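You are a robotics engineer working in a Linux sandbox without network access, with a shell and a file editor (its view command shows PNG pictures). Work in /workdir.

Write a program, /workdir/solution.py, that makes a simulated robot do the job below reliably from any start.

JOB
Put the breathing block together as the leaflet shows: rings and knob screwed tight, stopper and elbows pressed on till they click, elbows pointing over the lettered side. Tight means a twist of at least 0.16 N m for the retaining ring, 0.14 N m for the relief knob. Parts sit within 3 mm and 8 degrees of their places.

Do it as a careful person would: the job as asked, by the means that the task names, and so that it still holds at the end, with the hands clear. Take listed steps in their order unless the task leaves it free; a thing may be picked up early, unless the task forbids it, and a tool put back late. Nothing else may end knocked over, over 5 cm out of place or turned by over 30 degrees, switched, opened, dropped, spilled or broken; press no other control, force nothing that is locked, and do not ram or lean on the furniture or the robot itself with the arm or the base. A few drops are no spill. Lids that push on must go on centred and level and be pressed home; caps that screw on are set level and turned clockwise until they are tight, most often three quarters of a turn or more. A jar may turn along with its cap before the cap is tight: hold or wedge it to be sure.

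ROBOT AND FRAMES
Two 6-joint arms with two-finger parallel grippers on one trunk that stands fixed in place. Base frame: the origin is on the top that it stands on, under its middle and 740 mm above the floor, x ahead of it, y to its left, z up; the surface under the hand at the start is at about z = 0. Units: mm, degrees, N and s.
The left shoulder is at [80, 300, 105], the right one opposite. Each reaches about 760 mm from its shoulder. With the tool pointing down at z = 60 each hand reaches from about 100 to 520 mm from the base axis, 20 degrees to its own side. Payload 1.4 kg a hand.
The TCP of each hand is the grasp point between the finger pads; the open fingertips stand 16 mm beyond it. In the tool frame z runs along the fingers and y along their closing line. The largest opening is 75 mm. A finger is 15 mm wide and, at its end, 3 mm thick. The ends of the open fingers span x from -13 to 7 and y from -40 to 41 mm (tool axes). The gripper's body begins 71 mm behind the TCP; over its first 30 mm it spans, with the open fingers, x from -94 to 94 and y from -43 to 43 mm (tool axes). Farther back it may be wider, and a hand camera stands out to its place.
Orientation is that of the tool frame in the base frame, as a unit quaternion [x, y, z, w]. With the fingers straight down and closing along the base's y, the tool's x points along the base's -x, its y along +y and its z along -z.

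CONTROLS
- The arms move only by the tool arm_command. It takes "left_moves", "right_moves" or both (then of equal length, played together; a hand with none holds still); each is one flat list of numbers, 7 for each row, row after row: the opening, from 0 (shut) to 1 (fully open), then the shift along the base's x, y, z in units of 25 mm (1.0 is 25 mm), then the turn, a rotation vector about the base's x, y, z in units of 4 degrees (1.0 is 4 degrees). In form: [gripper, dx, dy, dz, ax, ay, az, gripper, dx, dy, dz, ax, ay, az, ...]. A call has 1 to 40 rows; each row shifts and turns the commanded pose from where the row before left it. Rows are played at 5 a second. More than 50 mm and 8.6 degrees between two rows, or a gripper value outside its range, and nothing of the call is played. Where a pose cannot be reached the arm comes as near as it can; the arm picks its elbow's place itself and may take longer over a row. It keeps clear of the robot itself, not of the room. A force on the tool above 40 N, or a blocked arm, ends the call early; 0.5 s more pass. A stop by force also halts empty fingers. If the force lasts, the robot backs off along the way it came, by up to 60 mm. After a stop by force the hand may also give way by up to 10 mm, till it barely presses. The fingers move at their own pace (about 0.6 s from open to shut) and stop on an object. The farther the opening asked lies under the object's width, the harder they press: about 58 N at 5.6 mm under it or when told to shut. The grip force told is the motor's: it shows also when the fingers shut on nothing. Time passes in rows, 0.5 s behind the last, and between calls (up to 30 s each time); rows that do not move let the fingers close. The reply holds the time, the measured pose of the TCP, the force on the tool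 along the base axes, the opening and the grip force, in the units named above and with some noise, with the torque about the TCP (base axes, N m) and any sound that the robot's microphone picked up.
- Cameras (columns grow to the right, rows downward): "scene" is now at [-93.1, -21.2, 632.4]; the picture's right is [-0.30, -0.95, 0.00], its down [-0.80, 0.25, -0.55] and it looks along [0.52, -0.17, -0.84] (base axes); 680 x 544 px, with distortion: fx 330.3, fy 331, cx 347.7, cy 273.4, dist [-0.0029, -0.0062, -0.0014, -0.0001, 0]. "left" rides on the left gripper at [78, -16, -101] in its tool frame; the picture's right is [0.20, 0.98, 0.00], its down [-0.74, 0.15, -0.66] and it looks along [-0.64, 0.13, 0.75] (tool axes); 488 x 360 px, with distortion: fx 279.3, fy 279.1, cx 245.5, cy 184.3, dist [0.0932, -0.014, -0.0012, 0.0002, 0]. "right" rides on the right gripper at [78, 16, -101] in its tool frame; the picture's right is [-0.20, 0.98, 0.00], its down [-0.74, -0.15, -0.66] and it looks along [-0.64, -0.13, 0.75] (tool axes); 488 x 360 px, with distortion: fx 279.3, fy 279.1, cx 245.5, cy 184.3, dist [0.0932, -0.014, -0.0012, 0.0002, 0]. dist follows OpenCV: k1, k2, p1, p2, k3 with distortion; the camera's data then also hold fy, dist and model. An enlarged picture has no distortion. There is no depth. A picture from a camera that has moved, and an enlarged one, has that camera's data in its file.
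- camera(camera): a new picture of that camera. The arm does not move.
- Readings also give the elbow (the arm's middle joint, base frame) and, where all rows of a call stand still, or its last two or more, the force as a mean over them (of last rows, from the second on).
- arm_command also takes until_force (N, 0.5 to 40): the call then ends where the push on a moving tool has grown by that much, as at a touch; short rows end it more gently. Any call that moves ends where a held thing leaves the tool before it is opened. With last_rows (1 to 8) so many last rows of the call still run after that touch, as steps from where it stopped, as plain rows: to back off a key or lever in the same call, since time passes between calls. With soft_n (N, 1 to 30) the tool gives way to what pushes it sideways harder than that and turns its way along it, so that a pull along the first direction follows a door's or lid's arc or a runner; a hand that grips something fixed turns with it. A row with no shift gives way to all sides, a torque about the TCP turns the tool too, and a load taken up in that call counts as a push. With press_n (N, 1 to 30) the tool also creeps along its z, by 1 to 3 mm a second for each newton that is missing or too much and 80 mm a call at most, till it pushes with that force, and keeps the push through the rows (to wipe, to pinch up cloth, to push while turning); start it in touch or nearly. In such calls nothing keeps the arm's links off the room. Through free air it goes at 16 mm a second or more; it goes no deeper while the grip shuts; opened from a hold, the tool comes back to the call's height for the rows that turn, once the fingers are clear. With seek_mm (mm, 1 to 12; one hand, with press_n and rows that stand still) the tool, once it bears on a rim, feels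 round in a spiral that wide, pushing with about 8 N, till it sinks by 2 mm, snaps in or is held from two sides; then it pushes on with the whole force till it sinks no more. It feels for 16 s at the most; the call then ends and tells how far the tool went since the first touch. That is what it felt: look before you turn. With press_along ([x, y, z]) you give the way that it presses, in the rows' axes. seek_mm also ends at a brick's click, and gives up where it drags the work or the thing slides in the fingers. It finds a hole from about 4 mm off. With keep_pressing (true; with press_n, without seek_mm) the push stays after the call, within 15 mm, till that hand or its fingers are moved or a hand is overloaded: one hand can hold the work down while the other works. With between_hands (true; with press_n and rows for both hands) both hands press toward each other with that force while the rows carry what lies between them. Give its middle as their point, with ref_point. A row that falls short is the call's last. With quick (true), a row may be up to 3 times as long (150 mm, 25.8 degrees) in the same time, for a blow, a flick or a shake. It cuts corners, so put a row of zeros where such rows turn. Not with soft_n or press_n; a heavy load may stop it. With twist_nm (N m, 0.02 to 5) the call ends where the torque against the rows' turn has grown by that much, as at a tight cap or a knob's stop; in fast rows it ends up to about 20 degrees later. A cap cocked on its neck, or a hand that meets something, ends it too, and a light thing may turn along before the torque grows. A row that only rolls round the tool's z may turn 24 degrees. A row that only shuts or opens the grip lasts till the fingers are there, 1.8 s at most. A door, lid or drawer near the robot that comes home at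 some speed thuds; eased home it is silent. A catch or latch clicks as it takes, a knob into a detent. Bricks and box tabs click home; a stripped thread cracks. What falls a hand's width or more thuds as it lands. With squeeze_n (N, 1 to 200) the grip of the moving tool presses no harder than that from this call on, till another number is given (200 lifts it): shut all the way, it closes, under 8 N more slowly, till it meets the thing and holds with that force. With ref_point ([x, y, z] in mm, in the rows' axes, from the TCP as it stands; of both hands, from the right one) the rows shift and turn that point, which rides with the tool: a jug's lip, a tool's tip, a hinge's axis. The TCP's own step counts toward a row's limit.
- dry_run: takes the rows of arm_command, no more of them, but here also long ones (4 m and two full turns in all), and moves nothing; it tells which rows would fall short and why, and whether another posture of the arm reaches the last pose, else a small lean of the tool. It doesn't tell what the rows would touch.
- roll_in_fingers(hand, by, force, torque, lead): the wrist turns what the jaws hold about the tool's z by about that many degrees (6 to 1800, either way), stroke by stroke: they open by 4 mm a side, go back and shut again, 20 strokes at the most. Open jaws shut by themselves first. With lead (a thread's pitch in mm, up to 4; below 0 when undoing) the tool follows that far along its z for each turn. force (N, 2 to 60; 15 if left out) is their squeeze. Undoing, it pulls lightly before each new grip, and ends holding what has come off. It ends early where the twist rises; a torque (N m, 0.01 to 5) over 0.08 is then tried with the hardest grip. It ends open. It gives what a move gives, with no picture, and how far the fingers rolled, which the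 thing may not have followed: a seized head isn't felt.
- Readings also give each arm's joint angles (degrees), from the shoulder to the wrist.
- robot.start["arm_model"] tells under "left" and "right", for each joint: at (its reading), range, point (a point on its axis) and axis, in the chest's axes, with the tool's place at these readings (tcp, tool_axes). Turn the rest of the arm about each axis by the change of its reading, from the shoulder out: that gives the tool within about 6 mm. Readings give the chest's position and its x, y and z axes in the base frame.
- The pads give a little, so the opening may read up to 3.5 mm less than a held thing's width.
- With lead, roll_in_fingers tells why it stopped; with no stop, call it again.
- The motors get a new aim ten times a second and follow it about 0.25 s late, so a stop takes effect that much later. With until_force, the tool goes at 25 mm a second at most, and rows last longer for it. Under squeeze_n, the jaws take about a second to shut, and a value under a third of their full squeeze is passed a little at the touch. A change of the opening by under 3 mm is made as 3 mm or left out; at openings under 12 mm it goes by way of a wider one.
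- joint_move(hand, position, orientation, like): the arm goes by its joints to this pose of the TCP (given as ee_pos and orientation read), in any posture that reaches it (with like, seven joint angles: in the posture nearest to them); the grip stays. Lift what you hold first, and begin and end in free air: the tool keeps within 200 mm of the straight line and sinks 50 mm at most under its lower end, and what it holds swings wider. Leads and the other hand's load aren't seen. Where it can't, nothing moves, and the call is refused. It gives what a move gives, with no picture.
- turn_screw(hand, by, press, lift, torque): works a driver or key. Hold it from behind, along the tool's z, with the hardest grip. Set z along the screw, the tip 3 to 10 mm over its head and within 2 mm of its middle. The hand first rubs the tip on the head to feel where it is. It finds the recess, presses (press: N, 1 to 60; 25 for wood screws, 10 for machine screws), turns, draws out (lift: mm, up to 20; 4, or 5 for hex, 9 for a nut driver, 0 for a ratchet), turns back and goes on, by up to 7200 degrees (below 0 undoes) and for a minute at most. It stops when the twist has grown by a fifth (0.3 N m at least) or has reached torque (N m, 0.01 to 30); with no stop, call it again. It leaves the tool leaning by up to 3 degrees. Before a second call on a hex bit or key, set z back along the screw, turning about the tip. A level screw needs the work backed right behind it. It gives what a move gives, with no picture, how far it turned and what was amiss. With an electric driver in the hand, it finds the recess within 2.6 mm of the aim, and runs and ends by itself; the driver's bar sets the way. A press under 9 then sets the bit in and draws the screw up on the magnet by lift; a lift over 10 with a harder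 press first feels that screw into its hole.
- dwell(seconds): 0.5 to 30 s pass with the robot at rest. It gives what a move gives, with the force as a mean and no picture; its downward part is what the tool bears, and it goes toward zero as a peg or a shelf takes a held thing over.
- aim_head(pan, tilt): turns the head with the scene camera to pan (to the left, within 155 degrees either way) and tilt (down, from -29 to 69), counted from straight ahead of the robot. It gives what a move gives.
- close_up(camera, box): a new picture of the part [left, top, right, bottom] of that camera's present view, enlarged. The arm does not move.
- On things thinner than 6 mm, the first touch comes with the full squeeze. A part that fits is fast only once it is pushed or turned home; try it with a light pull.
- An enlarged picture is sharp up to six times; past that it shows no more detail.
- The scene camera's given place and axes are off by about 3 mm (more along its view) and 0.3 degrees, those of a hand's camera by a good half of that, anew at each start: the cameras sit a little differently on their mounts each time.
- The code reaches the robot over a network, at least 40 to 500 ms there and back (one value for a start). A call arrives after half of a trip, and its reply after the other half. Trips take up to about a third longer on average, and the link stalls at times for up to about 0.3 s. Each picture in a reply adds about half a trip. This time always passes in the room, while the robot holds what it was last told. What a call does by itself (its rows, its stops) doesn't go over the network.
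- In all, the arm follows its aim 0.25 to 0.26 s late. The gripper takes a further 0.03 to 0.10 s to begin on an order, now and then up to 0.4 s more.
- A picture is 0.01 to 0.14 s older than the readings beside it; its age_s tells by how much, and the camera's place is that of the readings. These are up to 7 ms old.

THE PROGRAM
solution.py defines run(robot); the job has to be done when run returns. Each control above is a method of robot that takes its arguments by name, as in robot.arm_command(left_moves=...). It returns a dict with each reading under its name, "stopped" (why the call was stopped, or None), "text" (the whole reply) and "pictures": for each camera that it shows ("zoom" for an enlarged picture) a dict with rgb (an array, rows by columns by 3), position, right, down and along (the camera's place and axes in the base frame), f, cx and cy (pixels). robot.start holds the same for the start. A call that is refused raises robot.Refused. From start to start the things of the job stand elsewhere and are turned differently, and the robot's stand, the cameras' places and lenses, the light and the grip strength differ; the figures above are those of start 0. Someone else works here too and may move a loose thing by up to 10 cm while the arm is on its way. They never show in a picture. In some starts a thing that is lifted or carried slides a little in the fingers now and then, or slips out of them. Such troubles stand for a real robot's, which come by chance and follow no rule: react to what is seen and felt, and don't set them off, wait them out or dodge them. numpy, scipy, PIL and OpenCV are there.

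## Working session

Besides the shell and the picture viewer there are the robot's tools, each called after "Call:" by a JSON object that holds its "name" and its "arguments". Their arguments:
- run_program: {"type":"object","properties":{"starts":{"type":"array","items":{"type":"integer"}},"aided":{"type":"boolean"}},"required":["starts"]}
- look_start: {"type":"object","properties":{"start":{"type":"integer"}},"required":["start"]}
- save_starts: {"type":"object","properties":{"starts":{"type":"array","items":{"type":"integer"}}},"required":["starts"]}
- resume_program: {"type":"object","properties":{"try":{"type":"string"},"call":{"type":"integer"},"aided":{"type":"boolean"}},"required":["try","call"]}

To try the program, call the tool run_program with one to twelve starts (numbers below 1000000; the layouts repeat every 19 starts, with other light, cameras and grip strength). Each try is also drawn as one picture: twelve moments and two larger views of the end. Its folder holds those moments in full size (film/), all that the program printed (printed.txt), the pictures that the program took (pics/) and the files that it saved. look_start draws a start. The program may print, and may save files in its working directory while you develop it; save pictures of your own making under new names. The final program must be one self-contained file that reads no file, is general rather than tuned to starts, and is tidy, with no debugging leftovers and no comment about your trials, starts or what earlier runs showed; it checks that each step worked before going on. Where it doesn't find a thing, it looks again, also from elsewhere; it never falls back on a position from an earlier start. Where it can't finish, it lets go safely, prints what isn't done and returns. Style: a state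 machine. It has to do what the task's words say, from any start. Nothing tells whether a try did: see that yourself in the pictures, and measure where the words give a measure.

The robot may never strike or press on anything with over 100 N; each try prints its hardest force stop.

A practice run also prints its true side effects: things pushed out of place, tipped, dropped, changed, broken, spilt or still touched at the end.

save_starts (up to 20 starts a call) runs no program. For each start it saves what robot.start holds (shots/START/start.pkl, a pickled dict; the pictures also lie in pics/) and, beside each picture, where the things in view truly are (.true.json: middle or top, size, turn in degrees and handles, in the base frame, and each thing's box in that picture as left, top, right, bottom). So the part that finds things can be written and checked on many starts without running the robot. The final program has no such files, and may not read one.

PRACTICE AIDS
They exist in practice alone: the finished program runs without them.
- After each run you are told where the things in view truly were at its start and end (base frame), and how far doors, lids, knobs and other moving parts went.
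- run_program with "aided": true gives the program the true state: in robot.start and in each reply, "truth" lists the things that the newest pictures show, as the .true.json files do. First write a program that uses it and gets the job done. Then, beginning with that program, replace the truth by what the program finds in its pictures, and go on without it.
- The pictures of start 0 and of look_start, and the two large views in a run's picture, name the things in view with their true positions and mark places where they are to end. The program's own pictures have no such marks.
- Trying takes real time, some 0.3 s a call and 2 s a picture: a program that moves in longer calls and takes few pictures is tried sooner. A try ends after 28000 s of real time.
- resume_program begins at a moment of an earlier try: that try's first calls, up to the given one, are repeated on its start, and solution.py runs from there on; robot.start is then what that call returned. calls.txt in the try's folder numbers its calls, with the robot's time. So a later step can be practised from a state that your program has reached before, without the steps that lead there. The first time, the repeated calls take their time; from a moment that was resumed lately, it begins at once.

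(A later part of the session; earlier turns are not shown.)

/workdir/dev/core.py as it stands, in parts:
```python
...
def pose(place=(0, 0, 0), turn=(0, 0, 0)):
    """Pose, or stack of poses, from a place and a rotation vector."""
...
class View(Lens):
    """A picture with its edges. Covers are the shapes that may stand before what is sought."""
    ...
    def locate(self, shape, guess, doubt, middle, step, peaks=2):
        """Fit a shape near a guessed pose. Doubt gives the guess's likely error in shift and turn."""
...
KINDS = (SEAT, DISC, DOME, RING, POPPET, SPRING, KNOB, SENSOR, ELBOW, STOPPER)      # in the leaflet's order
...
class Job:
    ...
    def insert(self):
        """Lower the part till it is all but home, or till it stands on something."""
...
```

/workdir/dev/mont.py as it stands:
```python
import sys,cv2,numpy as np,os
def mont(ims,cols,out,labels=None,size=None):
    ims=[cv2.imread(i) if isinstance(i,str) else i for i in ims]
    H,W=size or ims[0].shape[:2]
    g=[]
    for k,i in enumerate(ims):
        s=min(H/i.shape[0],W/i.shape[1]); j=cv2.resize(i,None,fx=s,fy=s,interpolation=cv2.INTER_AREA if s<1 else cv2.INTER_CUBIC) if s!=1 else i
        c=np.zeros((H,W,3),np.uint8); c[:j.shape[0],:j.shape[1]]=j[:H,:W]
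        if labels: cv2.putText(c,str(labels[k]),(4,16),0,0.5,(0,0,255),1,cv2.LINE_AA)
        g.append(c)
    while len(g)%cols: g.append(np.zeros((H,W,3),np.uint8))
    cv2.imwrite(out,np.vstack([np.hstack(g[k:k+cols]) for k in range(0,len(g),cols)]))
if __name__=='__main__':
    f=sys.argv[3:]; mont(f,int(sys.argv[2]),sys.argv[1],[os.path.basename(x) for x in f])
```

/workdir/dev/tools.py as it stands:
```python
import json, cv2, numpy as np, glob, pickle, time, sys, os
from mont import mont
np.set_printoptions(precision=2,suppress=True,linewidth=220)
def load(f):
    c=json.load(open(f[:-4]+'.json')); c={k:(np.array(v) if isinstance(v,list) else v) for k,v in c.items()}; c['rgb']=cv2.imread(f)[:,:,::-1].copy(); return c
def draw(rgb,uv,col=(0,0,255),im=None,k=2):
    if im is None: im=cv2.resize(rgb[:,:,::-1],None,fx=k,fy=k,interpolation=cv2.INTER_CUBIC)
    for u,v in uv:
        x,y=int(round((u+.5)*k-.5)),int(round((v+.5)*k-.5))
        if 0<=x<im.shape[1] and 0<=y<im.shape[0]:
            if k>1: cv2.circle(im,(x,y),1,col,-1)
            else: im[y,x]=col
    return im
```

Call:
{"name": "run_program", "arguments": {"starts": [32,22,29,19,34,23]}}

```text
start 32: the program ran to its end; ended at 1283 s after 645 calls; force stops 0; side effects: none; picture: runs/020_start32/film.png
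truly, at the start (base frame, mm): breathing block middle [302.0, 4.0, 31.0], turned 132.0 degrees; valve seat middle [325.0, 194.0, 29.0], turned -71.0 degrees; valve disc middle [524.0, 344.0, 14.0], turned -141.0 degrees; valve dome middle [406.0, 165.0, 27.0], turned -85.0 degrees; flow sensor middle [368.0, 373.0, 22.0], turned -108.0 degrees; valve seat middle [212.0, -314.0, 29.0], turned 172.0 degrees; valve disc middle [251.0, -200.0, 14.0], turned -169.0 degrees; valve dome middle [308.0, -206.0, 27.0], turned -103.0 degrees; flow sensor middle [433.0, -325.0, 8.0], turned -102.0 degrees; relief poppet middle [579.0, 250.0, 8.0], turned -118.0 degrees; relief spring middle [474.0, 288.0, 23.0], turned -77.0 degrees; retaining ring middle [430.0, 355.0, 16.0], turned 78.0 degrees; hose elbow middle [346.0, 284.0, 27.0], turned 57.0 degrees; retaining ring middle [291.0, -300.0, 16.0], turned -16.0 degrees; hose elbow middle [319.0, -389.0, 27.0], turned -94.0 degrees; relief knob middle [395.0, -217.0, 24.0], turned -143.0 degrees
truly, at the end (base frame, mm): breathing block middle [302.0, 4.0, 31.0], turned 132.0 degrees; valve seat middle [280.0, -16.0, 61.0], turned -99.0 degrees; valve disc middle [279.0, -15.0, 72.0], turned 122.0 degrees; valve dome middle [280.0, -16.0, 69.0], turned -113.0 degrees; flow sensor middle [333.0, 32.0, 54.0], turned -163.0 degrees; valve seat middle [335.0, -77.0, 61.0], turned 174.0 degrees; valve disc middle [335.0, -78.0, 72.0], turned -127.0 degrees; valve dome middle [335.0, -77.0, 68.0], turned -101.0 degrees; flow sensor middle [433.0, -325.0, 8.0], turned -102.0 degrees; retaining ring middle [280.0, -16.0, 55.0], turned 77.0 degrees; hose elbow middle [346.0, 284.0, 27.0], turned 57.0 degrees; retaining ring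 middle [335.0, -77.0, 55.0], turned 68.0 degrees; hose elbow middle [319.0, -389.0, 27.0], turned -94.0 degrees; relief knob middle [225.0, 45.0, 66.0], turned -87.0 degrees; port stopper middle [372.0, -281.0, 19.0], turned 88.0 degrees

start 22: the program ran to its end; ended at 1441 s after 766 calls; force stops 0; side effects: none; picture: runs/020_start22/film.png
truly, at the start (base frame, mm): breathing block middle [404.0, -125.0, 31.0], turned -153.0 degrees; valve seat middle [191.0, 2.0, 29.0], turned -57.0 degrees; valve disc middle [295.0, 167.0, 14.0], turned 68.0 degrees; valve dome middle [281.0, 28.0, 27.0], turned -38.0 degrees; flow sensor middle [212.0, 231.0, 22.0], turned 118.0 degrees; valve seat middle [488.0, -360.0, 29.0], turned -56.0 degrees; valve disc middle [683.0, -332.0, 14.0], turned -3.0 degrees; valve dome middle [551.0, -317.0, 27.0], turned -56.0 degrees; flow sensor middle [553.0, -437.0, 22.0], turned 116.0 degrees; relief poppet middle [233.0, 189.0, 24.0], turned 67.0 degrees; relief spring middle [266.0, 127.0, 23.0], turned 84.0 degrees; retaining ring middle [195.0, 102.0, 16.0], turned -142.0 degrees; hose elbow middle [146.0, 190.0, 27.0], turned -143.0 degrees; retaining ring middle [615.0, -377.0, 16.0], turned -135.0 degrees; hose elbow middle [634.0, -481.0, 27.0], turned 65.0 degrees; relief knob middle [609.0, -285.0, 24.0], turned 8.0 degrees
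truly, at the end (base frame, mm): breathing block middle [405.0, -125.0, 31.0], turned -153.0 degrees; valve seat middle [418.0, -153.0, 61.0], turned -98.0 degrees; valve disc middle [490.0, -115.0, 72.0], turned 64.0 degrees; valve dome middle [418.0, -152.0, 69.0], turned -72.0 degrees; valve seat middle [491.0, -115.0, 61.0], turned -40.0 degrees; valve disc middle [418.0, -153.0, 72.0], turned 4.0 degrees; valve dome middle [491.0, -115.0, 69.0], turned -27.0 degrees; retaining ring middle [418.0, -152.0, 55.0], turned -76.0 degrees; hose elbow middle [380.0, -79.0, 59.0], turned -149.0 degrees; retaining ring middle [491.0, -115.0, 55.0], turned -50.0 degrees; hose elbow middle [454.0, -41.0, 59.0], turned -153.0 degrees; relief knob middle [345.0, -189.0, 66.0], turned 30.0 degrees; port stopper middle [729.0, -418.0, 19.0], turned -53.0 degrees

start 29: the program ran to its end; ended at 1372 s after 748 calls; force stops 0; side effects: none; picture: runs/020_start29/film.png
truly, at the start (base frame, mm): breathing block middle [316.0, -133.0, 31.0], turned -91.0 degrees; valve seat middle [451.0, 177.0, 29.0], turned -64.0 degrees; valve disc middle [302.0, 203.0, 14.0], turned -112.0 degrees; valve dome middle [332.0, 77.0, 27.0], turned -31.0 degrees; flow sensor middle [322.0, 255.0, 22.0], turned -22.0 degrees; valve seat middle [377.0, -461.0, 29.0], turned 109.0 degrees; valve disc middle [222.0, -448.0, 14.0], turned 59.0 degrees; valve dome middle [379.0, -536.0, 27.0], turned 156.0 degrees; flow sensor middle [427.0, -456.0, 14.0], turned 86.0 degrees; relief poppet middle [414.0, 107.0, 24.0], turned 82.0 degrees; relief spring middle [404.0, 263.0, 23.0], turned -88.0 degrees; retaining ring middle [377.0, 179.0, 16.0], turned -112.0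 degrees; hose elbow middle [483.0, 258.0, 27.0], turned 145.0 degrees; retaining ring middle [299.0, -445.0, 16.0], turned -97.0 degrees; hose elbow middle [275.0, -534.0, 27.0], turned 56.0 degrees; relief knob middle [384.0, -377.0, 24.0], turned -97.0 degrees
truly, at the end (base frame, mm): breathing block middle [316.0, -133.0, 31.0], turned -91.0 degrees; valve seat middle [348.0, -52.0, 61.0], turned -96.0 degrees; valve disc middle [348.0, -52.0, 72.0], turned -129.0 degrees; valve dome middle [348.0, -52.0, 69.0], turned -41.0 degrees; valve seat middle [346.0, -135.0, 61.0], turned 150.0 degrees; valve disc middle [347.0, -135.0, 72.0], turned 128.0 degrees; valve dome middle [347.0, -134.0, 69.0], turned -135.0 degrees; flow sensor middle [274.0, -132.0, 54.0], turned -176.0 degrees; retaining ring middle [348.0, -52.0, 55.0], turned -83.0 degrees; hose elbow middle [265.0, -51.0, 59.0], turned -90.0 degrees; retaining ring middle [346.0, -134.0, 55.0], turned 53.0 degrees; hose elbow middle [264.0, -133.0, 59.0], turned -90.0 degrees; relief knob middle [345.0, -216.0, 66.0], turned -59.0 degrees; port stopper middle [273.0, -215.0, 52.0], turned 170.0 degrees

start 19: the program ran to its end; ended at 1232 s after 669 calls; force stops 0; side effects: none; picture: runs/020_start19/film.png
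truly, at the start (base frame, mm): breathing block middle [303.0, -230.0, 31.0], turned -180.0 degrees; valve seat middle [411.0, -41.0, 29.0], turned -40.0 degrees; valve disc middle [357.0, 151.0, 14.0], turned 49.0 degrees; valve dome middle [337.0, -43.0, 27.0], turned -77.0 degrees; flow sensor middle [364.0, 98.0, 22.0], turned -33.0 degrees; valve seat middle [360.0, -423.0, 29.0], turned -172.0 degrees; valve disc middle [498.0, -481.0, 14.0], turned -149.0 degrees; valve dome middle [424.0, -426.0, 27.0], turned -89.0 degrees; flow sensor middle [371.0, -599.0, 22.0], turned 115.0 degrees; relief poppet middle [451.0, 105.0, 16.0], turned 177.0 degrees; relief spring middle [247.0, 112.0, 23.0], turned -146.0 degrees; retaining ring middle [319.0, 40.0, 16.0], turned -77.0 degrees; hose elbow middle [302.0, 115.0, 27.0], turned -77.0 degrees; retaining ring middle [375.0, -506.0, 16.0], turned -2.0 degrees; hose elbow middle [429.0, -580.0, 27.0], turned 121.0 degrees; relief knob middle [513.0, -418.0, 24.0], turned -24.0 degrees
truly, at the end (base frame, mm): breathing block middle [303.0, -230.0, 31.0], turned 180.0 degrees; valve seat middle [385.0, -260.0, 61.0], turned -80.0 degrees; valve disc middle [303.0, -260.0, 72.0], turned 38.0 degrees; valve dome middle [303.0, -260.0, 69.0], turned -127.0 degrees; valve seat middle [302.0, -260.0, 61.0], turned -161.0 degrees; valve disc middle [385.0, -260.0, 72.0], turned -130.0 degrees; valve dome middle [384.0, -260.0, 69.0], turned -38.0 degrees; flow sensor middle [303.0, -188.0, 54.0], turned 145.0 degrees; retaining ring middle [385.0, -260.0, 55.0], turned -62.0 degrees; hose elbow middle [385.0, -177.0, 59.0], turned -180.0 degrees; retaining ring middle [303.0, -260.0, 55.0], turned 136.0 degrees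; hose elbow middle [303.0, -177.0, 59.0], turned 180.0 degrees; relief knob middle [221.0, -260.0, 66.0], turned -110.0 degrees; port stopper middle [221.0, -188.0, 52.0], turned 166.0 degrees

start 34: the program ran to its end; ended at 1227 s after 710 calls; force stops 0; side effects: none; picture: runs/020_start34/film.png
truly, at the start (base frame, mm): breathing block middle [287.0, -311.0, 31.0], turned 163.0 degrees; valve seat middle [236.0, -102.0, 29.0], turned -106.0 degrees; valve disc middle [321.0, -136.0, 14.0], turned -8.0 degrees; valve dome middle [407.0, -102.0, 27.0], turned -122.0 degrees; flow sensor middle [280.0, 20.0, 22.0], turned 44.0 degrees; valve seat middle [137.0, -515.0, 29.0], turned -109.0 degrees; valve disc middle [148.0, -672.0, 14.0], turned -34.0 degrees; valve dome middle [209.0, -540.0, 27.0], turned -109.0 degrees; flow sensor middle [282.0, -606.0, 22.0], turned 32.0 degrees; relief poppet middle [434.0, -1.0, 24.0], turned -118.0 degrees; relief spring middle [441.0, 43.0, 23.0], turned -162.0 degrees; retaining ring middle [334.0, -41.0, 16.0], turned -106.0 degrees; hose elbow middle [360.0, 51.0, 27.0], turned -78.0 degrees; retaining ring middle [138.0, -600.0, 16.0], turned 155.0 degrees; hose elbow middle [237.0, -711.0, 27.0], turned -51.0 degrees; relief knob middle [270.0, -548.0, 24.0], turned 172.0 degrees
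truly, at the end (base frame, mm): breathing block middle [287.0, -312.0, 31.0], turned 163.0 degrees; valve seat middle [356.0, -364.0, 61.0], turned -144.0 degrees; valve disc middle [278.0, -339.0, 72.0], turned -34.0 degrees; valve dome middle [278.0, -340.0, 69.0], turned -158.0 degrees; valve seat middle [278.0, -340.0, 61.0], turned -96.0 degrees; valve disc middle [356.0, -364.0, 72.0], turned 27.0 degrees; valve dome middle [356.0, -364.0, 69.0], turned -106.0 degrees; flow sensor middle [299.0, -271.0, 54.0], turned 67.0 degrees; retaining ring middle [356.0, -364.0, 55.0], turned -79.0 degrees; hose elbow middle [380.0, -285.0, 59.0], turned 163.0 degrees; retaining ring middle [278.0, -340.0, 55.0], turned -63.0 degrees; hose elbow middle [302.0, -261.0, 59.0], turned 164.0 degrees; relief knob middle [199.0, -316.0, 66.0], turned -9.0 degrees; port stopper middle [220.0, -248.0, 52.0], turned 14.0 degrees

start 23: the program ran to its end; ended at 1190 s after 629 calls; force stops 0; side effects: none; picture: runs/020_start23/film.png
truly, at the start (base frame, mm): breathing block middle [314.0, -6.0, 31.0], turned -6.0 degrees; valve seat middle [279.0, 212.0, 29.0], turned -92.0 degrees; valve disc middle [453.0, 282.0, 14.0], turned 74.0 degrees; valve dome middle [295.0, 398.0, 27.0], turned 120.0 degrees; flow sensor middle [330.0, 123.0, 8.0], turned -12.0 degrees; valve seat middle [269.0, -248.0, 29.0], turned -91.0 degrees; valve disc middle [286.0, -340.0, 14.0], turned -68.0 degrees; valve dome middle [350.0, -222.0, 27.0], turned -113.0 degrees; flow sensor middle [287.0, -385.0, 22.0], turned -92.0 degrees; relief poppet middle [406.0, 200.0, 24.0], turned -91.0 degrees; relief spring middle [443.0, 326.0, 23.0], turned -29.0 degrees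; retaining ring middle [360.0, 271.0, 16.0], turned 103.0 degrees; hose elbow middle [435.0, 388.0, 27.0], turned 113.0 degrees; retaining ring middle [345.0, -335.0, 16.0], turned -91.0 degrees; hose elbow middle [332.0, -442.0, 27.0], turned -38.0 degrees; relief knob middle [436.0, -250.0, 24.0], turned -128.0 degrees
truly, at the end (base frame, mm): breathing block middle [314.0, -6.0, 31.0], turned -6.0 degrees; valve disc middle [317.0, 24.0, 72.0], turned 26.0 degrees; valve dome middle [317.0, 25.0, 69.0], turned 64.0 degrees; flow sensor middle [330.0, 123.0, 8.0], turned -12.0 degrees; valve seat middle [236.0, 33.0, 61.0], turned -48.0 degrees; valve disc middle [236.0, 34.0, 72.0], turned -5.0 degrees; valve dome middle [235.0, 34.0, 69.0], turned -59.0 degrees; flow sensor middle [228.0, -38.0, 54.0], turned 11.0 degrees; retaining ring middle [317.0, 24.0, 55.0], turned 132.0 degrees; hose elbow middle [435.0, 388.0, 27.0], turned 113.0 degrees; retaining ring middle [235.0, 34.0, 55.0], turned 66.0 degrees; hose elbow middle [332.0, -442.0, 27.0], turned -38.0 degrees; relief knob middle [398.0, 15.0, 66.0], turned -78.0 degrees; port stopper middle [452.0, -293.0, 19.0], turned -109.0 degrees
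```

```bash
cd /workdir && python3 dev/summ.py 020
```

```text
020_start19 FINISH call 669 t 1230.90 real 1760 cpu 62 mb 307 
   seat>R10:1 seat>R10:1 disc>R15:1 disc>R25:5 dome>R10:0 dome>R10:1 ring>R5:3 (0.78,1094) ring>R10:4 (0.82,1095) popp>R30:5 spri>R15:3 knob>R-5:6 (0.74,1221) sens>R10:2 sens>R20:2 elbo>R15:3 elbo>R15:4 stop>R20:2 <!669 The breathing block is put together.>
020_start22 FINISH call 766 t 1437.20 real 2020 cpu 83 mb 452 
   seat>R10:1 seat>R15:1 disc>R20:5 disc~R45:13 disc>R10:1 [held 0.44 #42] [held 0.47 #43] [held 0.45 #45] dome>R15:1 dome>R20:2 ring>R10:4 (0.69,1094) [block 0.33 #80 d4] ring>R30:8 (1.22,1114) [block 0.26 #91 d4] popp>R20:2 [part 1.22 #93 d9] spri>R15:1 knob>R25:6 (0.49,1180) <!524 TEXT t: 1003.1|left_ee_pos: [-296.3, 598.6, 207.0]|left_orientation: [0.908, -0.329, -0.244, -0.087]|left_ft_force: [2.3, -2.3,> [block 0.40 #124 d4] sens>R20:2 [block 0.35 #129 d4] sens>L20:2 elbo>R20:4 [check 1.18 #158 d4] elbo~R40:9 elbo>L25:2 stop>L-50:inf <!703 CHOOSE: no hand can get at port stopper> stop>L-50:inf ! stop>L-50:inf ! stop>L-50:inf ! <!756 CHOOSE: no port stopper is to be seen> ! <!766 Not done: port stopper on oxygen port.>
020_start23 FINISH call 629 t 1187.30 real 1574 cpu 65 mb 534 
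   seat>R10:0 seat>L10:1 disc>R10:1 disc>L15:2 dome>R10:1 dome>L10:1 ring>R5:3 [block 0.38 #70 d4] (0.48,1105) [block 0.25 #76] ring>L5:3 (1.23,1092) popp>L15:1 spri>L15:1 knob>R15:6 [block 0.34 #114 d4] (0.74,1170) sens>R10:0 [part 1.07 #122 d10] sens~L45:15 [part 0.44 #134] <!538 APPROACH: flow sensor is not where it was> sens~L45:15 [part 0.46 #136] ! sens~L45:16 [part 0.47 #138] ! <!616 CHOOSE: no flow sensor is to be seen> ! <!629 Not done: flow sensor on EXP port.> ! ! !
020_start29 FINISH call 748 t 1370.50 real 1926 cpu 72 mb 307 
   seat>R10:1 seat>L15:1 disc>R10:0 disc>L15:1 dome>R10:1 dome>R15:1 ring>R5:3 (0.89,1090) ring>L20:6 (0.86,1095) popp>R25:2 spri>L40:7 knob>R5:3 (0.53,1194) sens>L10:1 sens>R5:3 elbo>L10:7 elbo~R5:7 [held 1.27 #157 d4] elbo>R10:1 stop~R0:32 stop~R-40:19 [part 0.54 #174] stop>R10:1 <!748 The breathing block is put together.>
020_start32 FINISH call 645 t 1283.20 real 1817 cpu 78 mb 307 
   seat>R10:1 seat>L10:1 disc>R15:1 disc>L15:2 dome>R10:1 dome>L15:1 ring>R5:3 (1.17,1142) ring>L5:4 (0.58,1095) popp~L25:37 popp~L45:21 popp>L10:1 spri>L10:1 knob>R5:4 (0.55,1194) <!525 TEXT t: 1021.0|left_ee_pos: [-297.7, 595.4, 207.7]|left_orientation: [0.908, -0.33, -0.244, -0.085]|left_ft_force: [-0.3, -0.5,> sens>L10:1 sens~R45:17 [part 0.31 #141] <!563 APPROACH: flow sensor is not where it was> sens~R45:17 [part 0.30 #142] ! sens~R45:18 [part 0.50 #143] [part 0.41 #144] ! sens~R45:19 [part 0.55 #145] [part 0.37 #146] ! sens~R45:19 [part 0.49 #147] ! sens~R45:21 [part 0.50 #148] ! sens~R45:22 [part 0.41 #149] ! sens~R40:21 [part 0.30 #151] ! sens~R45:25 [part 0.28 #152] ! sens~R40:20 [part 0.29 #154] ! sens~R45:20 [part 0.27 #155] ! <!645 Not done: flow sensor on INSP port.> ! ! !
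020_start34 FINISH call 710 t 1226.30 real 1854 cpu 64 mb 307 
   seat>R10:1 seat>R10:1 disc>R10:0 disc>R10:1 [part 0.04 #34 d12] <!134 APPROACH: valve disc is not where it was> disc>R10:0 [held 0.48 #39] [held 0.45 #40] [held 0.43 #42] dome>R10:1 dome>R10:1 ring>R5:3 (0.59,1106) ring>R5:3 (0.94,1088) popp>R15:3 spri>R20:4 knob>R-5:8 (0.71,1169) sens>R10:1 sens>R10:1 elbo>R15:3 elbo>R15:3 stop>R10:1 <!710 The breathing block is put together.>
```

```bash
cd /workdir && python3 dev/mont.py tmp/m.png 4 runs/020_start23/ov/{133,134,076}.jpg runs/020_start32/ov/{141,144,151}.jpg runs/020_start29/ov/174.jpg runs/020_start34/ov/042.jpg; grep -B7 -A6 TEXT runs/020_start22/notes.txt | cut -c1-110; grep -B28 "#158" runs/020_start22/notes.txt | cut -c1-100 | grep -v "^[A-Z]"
```

```text
    [1.7 2.2 53.2] F [-0.6 0.3 5.8] M 0.13 spin 249 w 43.00  
    [2.1 3.1 53.2] F [1.1 2.0 2.1] M -0.45 spin 179 w 43.00 stopped in row 5 (right hand): the torque grew by 
    [1.9 2.1 51.7] F [-4.1 -3.5 15.8] M 0.23 spin 161 w 43.00  
    [1.4 3.2 51.2] F [-4.1 -3.1 11.3] M 0.47 spin 157 w 43.00  
    [0.8 3.9 51.2] F [-1.9 -2.0 9.6] M 0.49 spin 153 w 43.20  
>> The relief knob reads 0.49 N m after 1180 degrees.
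RELEASE call 524 t 1000.80 real 1519 cpu 55 mb 308
>> TEXT t: 1003.1|left_ee_pos: [-296.3, 598.6, 207.0]|left_orientation: [0.908, -0.329, -0.244, -0.087]|left_f
    miss [1.1 -4.1 3.9] z 70.69 F [-0.1 0.4 0.1] w 53.00  
CHECK call 526 t 1005.10 real 1526 cpu 55 mb 308
  block 0.40 [-0.1 -3.8 0.2 -0.3 0.1 -0.2] foot  #124
>> The relief knob is on the relief port.
  check relief knob 1.22 [-0.3 0.3 0.3 -0.0 -0.0 0.0] #125
SURVEY call 528 t 1005.10 real 1527 cpu 56 mb 308
  held 1.24 0.51 1.24 1.25 [-0.7 -0.4 -1.3 -0.8 -0.1 -2.4] w 33.40 #150
  block 0.37 [0.8 2.6 0.2 0.2 -0.3 0.1] foot [3.1 3.3 83.2] #151
  held 1.31 0.59 1.31 1.31 [-0.1 -0.0 0.3 -0.0 0.3 0.0] w 33.40 #152
    [-0.2 1.3 72.7] F [3.0 1.6 0.6] M 0.03 spin 0 w 33.40  
  held 1.25 1.14 1.25 1.25 [0.0 0.0 -0.0 0.0 0.0 0.0] w 33.40 #153
  block 0.37 [-1.1 -0.1 0.6 0.0 0.0 0.0] foot [-1.2 1.8 72.1] #154
    [-0.7 -0.4 70.7] F [3.4 1.5 0.7] M -0.02 spin 0 w 33.40  
  held 1.28 1.28 1.28 1.28 [-0.0 -0.0 0.0 -0.0 -0.0 -0.0] w 33.40 #155
  block 0.38 [0.8 -0.2 0.3 0.0 -0.0 -0.1] foot [-0.1 -1.0 70.4] #156
    [-0.1 -0.5 64.3] F [3.2 1.8 1.2] M 0.02 spin 0 w 33.40  
    [0.2 -0.4 57.7] F [3.5 1.2 1.5] M -0.02 spin 0 w 33.40  
    [0.2 0.0 51.5] F [-0.2 0.0 -0.5] M -0.05 spin 0 w 33.40  
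    [-0.3 -0.2 46.4] F [0.4 1.3 0.4] M 0.00 spin 0 w 33.40  
    [-0.1 -0.2 45.2] F [-0.9 -1.0 -0.3] M -0.04 spin 0 w 32.90  
    [-0.0 0.3 42.1] F [2.3 0.5 0.4] M -0.06 spin 0 w 32.90  
    [-0.2 0.2 40.4] F [2.1 1.5 5.9] M -0.05 spin 0 w 32.90  
    [-0.0 -0.0 39.9] F [2.3 1.2 9.8] M 0.01 spin 0 w 32.90  
    [-0.1 -0.5 39.1] F [2.0 -0.1 15.1] M 0.00 spin 0 w 32.90  
    [-0.4 -0.8 37.4] F [2.7 -0.2 17.8] M -0.02 spin 0 w 33.10  snap
    [-0.0 -0.8 40.0] F [-4.4 -1.7 -9.2] M -0.08 spin 0 w 32.90  
  block 0.38 [0.4 0.7 -0.2 0.1 -0.2 -0.0] foot  #157
>> The hose elbow is on the EXP port.
  check hose elbow 1.18 [0.0 0.4 0.3 0.3 0.2 4.0] #158
```

View /workdir/tmp/m.png

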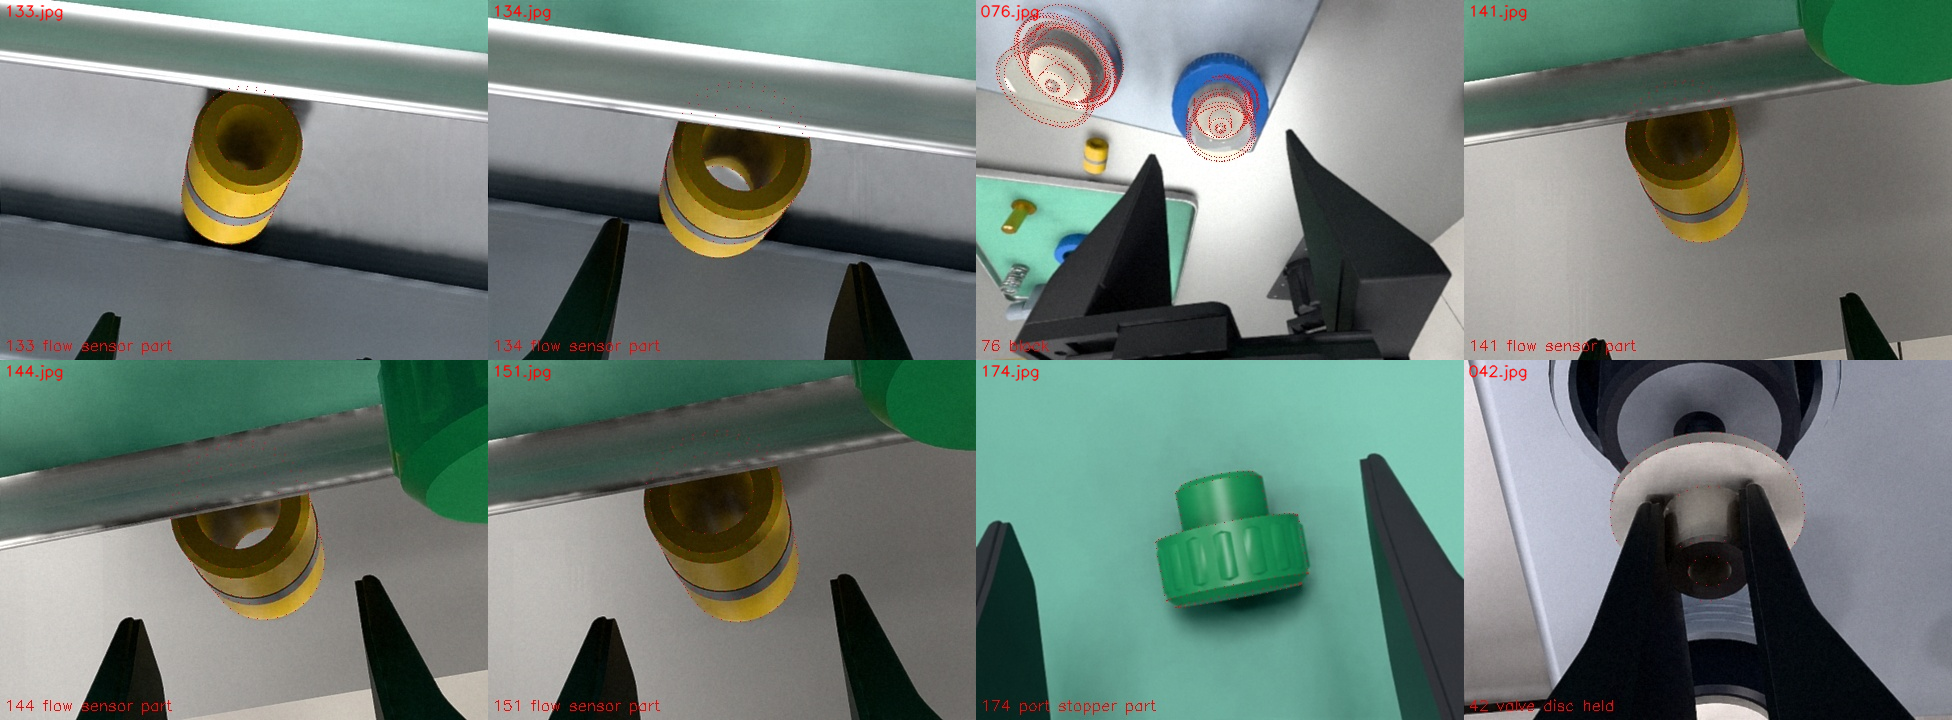

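```bash
cd /workdir && cat > tmp/ms1.py <<'E'
import sys; sys.path.insert(0,'dev')
from core import *
from tools import *
from collections import defaultdict
D=defaultdict(list); F=defaultdict(list)
for f in sorted(glob.glob('runs/020_*/ov/*.pkl')+glob.glob('runs/019_start[01]*/ov/*.pkl')):
    pic,place,covers,fit,label,guess=pickle.load(open(f,'rb'))
    if label=='block': continue
    k=[k for k in KINDS if label.startswith(k.name)][0]; pic['rgb']=cv2.imdecode(pic['rgb'],1); v=View(pic,place,covers)
    D[label].append((round(v.locate(k.shape,fit,(.3,.3,.3,.3,.3,0),k.middle,1,1).score/k.clarity,2),f[7]+f[14:].replace('/ov/',':')[:-4]))
    if 'part' in label:
        g=pose(v.place[:3,0]*(1,1,0)*k.radius*.9+v.place[:3,1]*(1,1,0)*8)@fit
        F[label].append(round(v.locate(k.shape,g,(1.5,1.5,2,1,1,0),k.middle,1,3).score/k.clarity,2))
for l in sorted(D): print(l,np.median([x[0] for x in D[l]]),*['%.2f@%s'%x for x in sorted(D[l])[:3]],sorted(F[l])[-4:] if F[l] else '')
E
timeout 570 python3 tmp/ms1.py
```

```text
flow sensor check 0.975 0.95@022:136 0.96@023:132 0.96@029:132 
flow sensor held 1.07 0.91@034:127 0.92@023:124 0.92@034:130 
flow sensor part 0.98 0.79@032:146 0.79@032:151 0.80@032:144 [0.9, 0.91, 0.95, 0.97]
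hose elbow check 1.04 0.77@029:154 0.82@029:169 0.90@034:155 
hose elbow held 0.94 0.77@029:151 0.78@029:149 0.79@029:148 
hose elbow part 0.935 0.80@034:145 0.80@034:146 0.82@029:145 [0.13, 0.14, 0.14, 0.16]
port stopper check 1.01 0.94@019:176 1.01@029:188 1.01@034:177 
port stopper held 0.955 0.84@034:169 0.90@034:172 0.92@029:182 
port stopper part 0.9299999999999999 0.69@029:171 0.79@034:168 0.82@034:167 [0.13, 0.15, 0.22, 0.28]
relief knob check 1.085 1.01@032:129 1.04@034:122 1.06@023:121 
relief knob held 1.14 1.05@022:120 1.06@022:119 1.07@034:114 
relief knob part 1.06 0.91@034:112 0.95@032:119 0.99@034:113 [0.07, 0.08, 0.12, 0.13]
relief poppet check 1.0750000000000002 0.92@034:100 0.98@022:103 1.07@032:107 
relief poppet held 1.105 0.80@032:092 0.83@032:091 0.91@032:096 
relief poppet part 1.06 0.83@032:089 0.91@032:094 0.91@034:091 [0.23, 0.24, 0.3, 0.3]
relief spring check 1.1749999999999998 1.10@029:110 1.13@034:111 1.16@032:118 
relief spring held 1.0550000000000002 0.94@029:105 0.95@029:102 0.97@029:107 
relief spring part 1.0150000000000001 0.87@029:101 0.88@019:101 0.91@034:102 [0.24, 0.25, 0.3, 0.33]
retaining ring check 0.8200000000000001 0.74@034:089 0.76@034:078 0.77@023:077 
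retaining ring held 0.93 0.77@029:080 0.79@032:069 0.81@023:071 
retaining ring part 0.96 0.83@032:078 0.85@032:079 0.89@034:080 [0.04, 0.05, 0.06, 0.1]
valve disc check 0.88 0.78@029:044 0.83@022:048 0.84@023:033 
valve disc held 0.845 0.65@034:025 0.71@032:027 0.71@034:027 
valve disc part 0.83 0.02@034:034 0.50@90:035 0.59@90:037 [0.18, 0.19, 0.2, 0.24]
valve dome check 1.05 0.76@023:055 0.85@034:056 0.91@034:067 
valve dome held 0.92 0.67@023:049 0.67@90:064 0.67@913:061 
valve dome part 0.95 0.15@913:058 0.54@913:072 0.57@913:071 [0.15, 0.15, 0.21, 0.21]
valve seat check 0.97 0.86@023:011 0.88@034:011 0.90@022:011 
valve seat held 0.87 0.65@022:006 0.68@022:008 0.70@034:008 
valve seat part 1.04 0.90@032:013 0.90@913:013 0.92@032:012 [0.11, 0.12, 0.12, 0.13]
```

```bash
cd /workdir && ls && cat build.sh && wc -l src/* && cat solution.py && cat dev/dbg.py
```

```text
build.sh
dev
pics
runs
shots
solution.py
src
start0
tmp
#!/bin/bash
cd /workdir; cat src/*.py > dev/core.py
   90 src/a_geometry.py
  132 src/b_shapes.py
  228 src/c_vision.py
  113 src/d_parts.py
  214 src/e_arm.py
  146 src/f_bench.py
  193 src/g_survey.py
  226 src/h_plan.py
  440 src/i_job.py
 1782 total
import sys; sys.path.insert(0,'/workdir/dev')
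from dbg import run
from core import *
import core, pickle, time, traceback, os, resource
from tools import draw, mont
np.set_printoptions(precision=2,suppress=True,linewidth=200)
N=[0]; BEN=[]; J=[None]; T0=time.time(); ST=['']
def fmt(x):
    if isinstance(x,np.ndarray): return '['+' '.join('%.1f'%v for v in x.ravel())+']'
    return '%.2f'%x if isinstance(x,(float,np.floating)) else str(x)
def note(*a): open('notes.txt','a').write(' '.join(map(fmt,a))+'\n')
def shot(view,shape,place,label,extra=None):
    os.makedirs('ov',exist_ok=True); N[0]+=1
    im=draw(view.picture['rgb'],view.outline(shape,place,1.5)[1],k=1); cv2.putText(im,'%d %s'%(N[0],label),(4,350),0,.5,(0,0,255)); cv2.imwrite('ov/%03d.jpg'%N[0],im)
    pic=dict(view.picture); pic['rgb']=cv2.imencode('.jpg',pic['rgb'],[1,97])[1]
    pickle.dump((pic,view.place,view.covers,place,label,extra),open('ov/%03d.pkl'%N[0],'wb')); return '#%d'%N[0]
_sight=core.sight; LAST=[]
def sight2(view,guess,*a,**k):
    p=_sight(view,guess,*a,**k)
    if guess.port: note('  mounted',guess.kind.name,p.merit)
    if ST[0] not in ('survey','search'): LAST.append((view,guess.place,p))
    return p
core.sight=sight2
_loc=View.locate; LB=[]
def loc(self,shape,guess,*a,**k):
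    f=_loc(self,shape,guess,*a,**k)
    if getattr(shape,'pieces',[0])[0] is BLOCK: LB[:]=[(self,guess,f,shape)]
    return f
View.locate=loc
def after(cls,name,post,pre=None):
    f=getattr(cls,name)
    def g(self,*a,**k):
        if pre: pre(self,*a,**k)
        r=None
        try: r=f(self,*a,**k); return r
        finally:
            try: post and post(self,r,*a,**k)
            except Exception: note('dbg error',traceback.format_exc())
    setattr(cls,name,g)
CALLS=[0]
for st in State:
    n=st.name.lower()
    if hasattr(Job,n):
        def pre(self,n=n): ST[0]=n; J[0]=self; note(n.upper(),'call',CALLS[0],'t',max(a.reply['t'] for a in self.arms),'real',int(time.time()-T0),'cpu',int(time.process_time()),'mb',resource.getrusage(0).ru_maxrss//1024)
        after(Job,n,None,pre)
def p_part(self,r,*a):
    v,g,p=LAST[-1]; note('  part',p.merit,change(g,p.place),shot(v,p.kind.shape,p.place,p.kind.name+' part',g)); LAST.clear()
after(Job,'see_part',p_part)
def p_held(self,r):
    if not LAST: return
    v,g,p=LAST[0]; note('  held',' '.join('%.2f'%x[2].merit for x in LAST),change(g,self.held),'w',self.arm.width,shot(v,p.kind.shape,self.held,p.kind.name+' held',g)); LAST.clear()
after(Job,'see_held',p_held,lambda s:LAST.clear())
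def p_block(self,r,**k):
    v,g,f,sh=LB[0]; P=PORTS[self.plan.port].place@along(Z,55); note('  block',f.score,change(g@P,f.place@P),'foot',self.foot() if self.held is not None else '',shot(v,sh,f.place,'block',(g,sh)))
after(Job,'see_block',p_block)
def p_check(self,r):
    if not LAST: return
    v,g,p=LAST[0]; note('  check',p.kind.name,p.merit,change(g,p.place),shot(v,p.kind.shape,p.place,p.kind.name+' check',g)); LAST.clear()
after(Job,'check',p_check,lambda s:LAST.clear())
def p_play(self,r,aims,**k):
    j=J[0]
    if 'short' in self.reply['text'] or 'reach' in self.reply['text']: note('>> TEXT',self.reply['text'][:300].replace('\n','|'))
    if ST[0] in ('insert','screw','press','align','unscrew') and j.held is not None: note('   ',j.foot(),'F',self.force,'M',self.moment[2],'spin',int(j.spin),'w',self.width,r or '',self.reply.get('heard') or '')
    elif ST[0] in ('grasp','set_down') or r or self.reply.get('heard') or norm(change(self.goal,self.tool)[:3])>4: note('    miss',change(self.goal,self.tool)[:3],'z',apply(self.tool,TIP)[2],'F',self.force,'w',self.width,r or '',self.reply.get('heard') or '')
after(Arm,'play',p_play)
after(Arm,'calibrate',lambda s,r,x:note('  cal',s.side,r,s.errors if len(x)>3 else ''))
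def p_update(self,r):
    b=self.bench; BEN.append((b.block,b.trays,b.leaflet,[(KINDS.index(p.kind),p.place,p.merit,p.port) for p in b.parts])); pickle.dump(BEN,open('bench.pkl','wb'))
    if b.block is not None: note('  block',b.block[:2,3],yaw_of(b.block),len(b.trays),b.leaflet is not None,'views',len(self.views),'weak',[(p.kind.name,round(p.merit,2),round(p.lean),p.port) for p in b.parts if p.merit<.78 or p.lean],'lack',[k.name for k in b.lacking()])
after(Survey,'update',p_update)
def p_plan(self,r,*a):
    if r and r.arm: note('  PLAN',r.part.kind.name,r.arm.side,'cost',r.cost,'at',r.part.middle,'turn',r.turn,'tilt',r.tilt,r.port,'lean',r.part.lean,*((r.stand.middle,r.stand.lean) if r.stand is not None else ()))
after(Planner,'plan',p_plan)
class Count:
    def __init__(s,r): s._r=r
    def __getattr__(s,n):
        a=getattr(s._r,n)
        if n in ('arm_command','camera','close_up','aim_head','dwell','dry_run'): CALLS[0]+=1
        return a
def run(robot):
    try: core.run(Count(robot))
    except Exception: note(traceback.format_exc()); raise SystemExit(1)
core.print=lambda *a:note('>>',*a)
```

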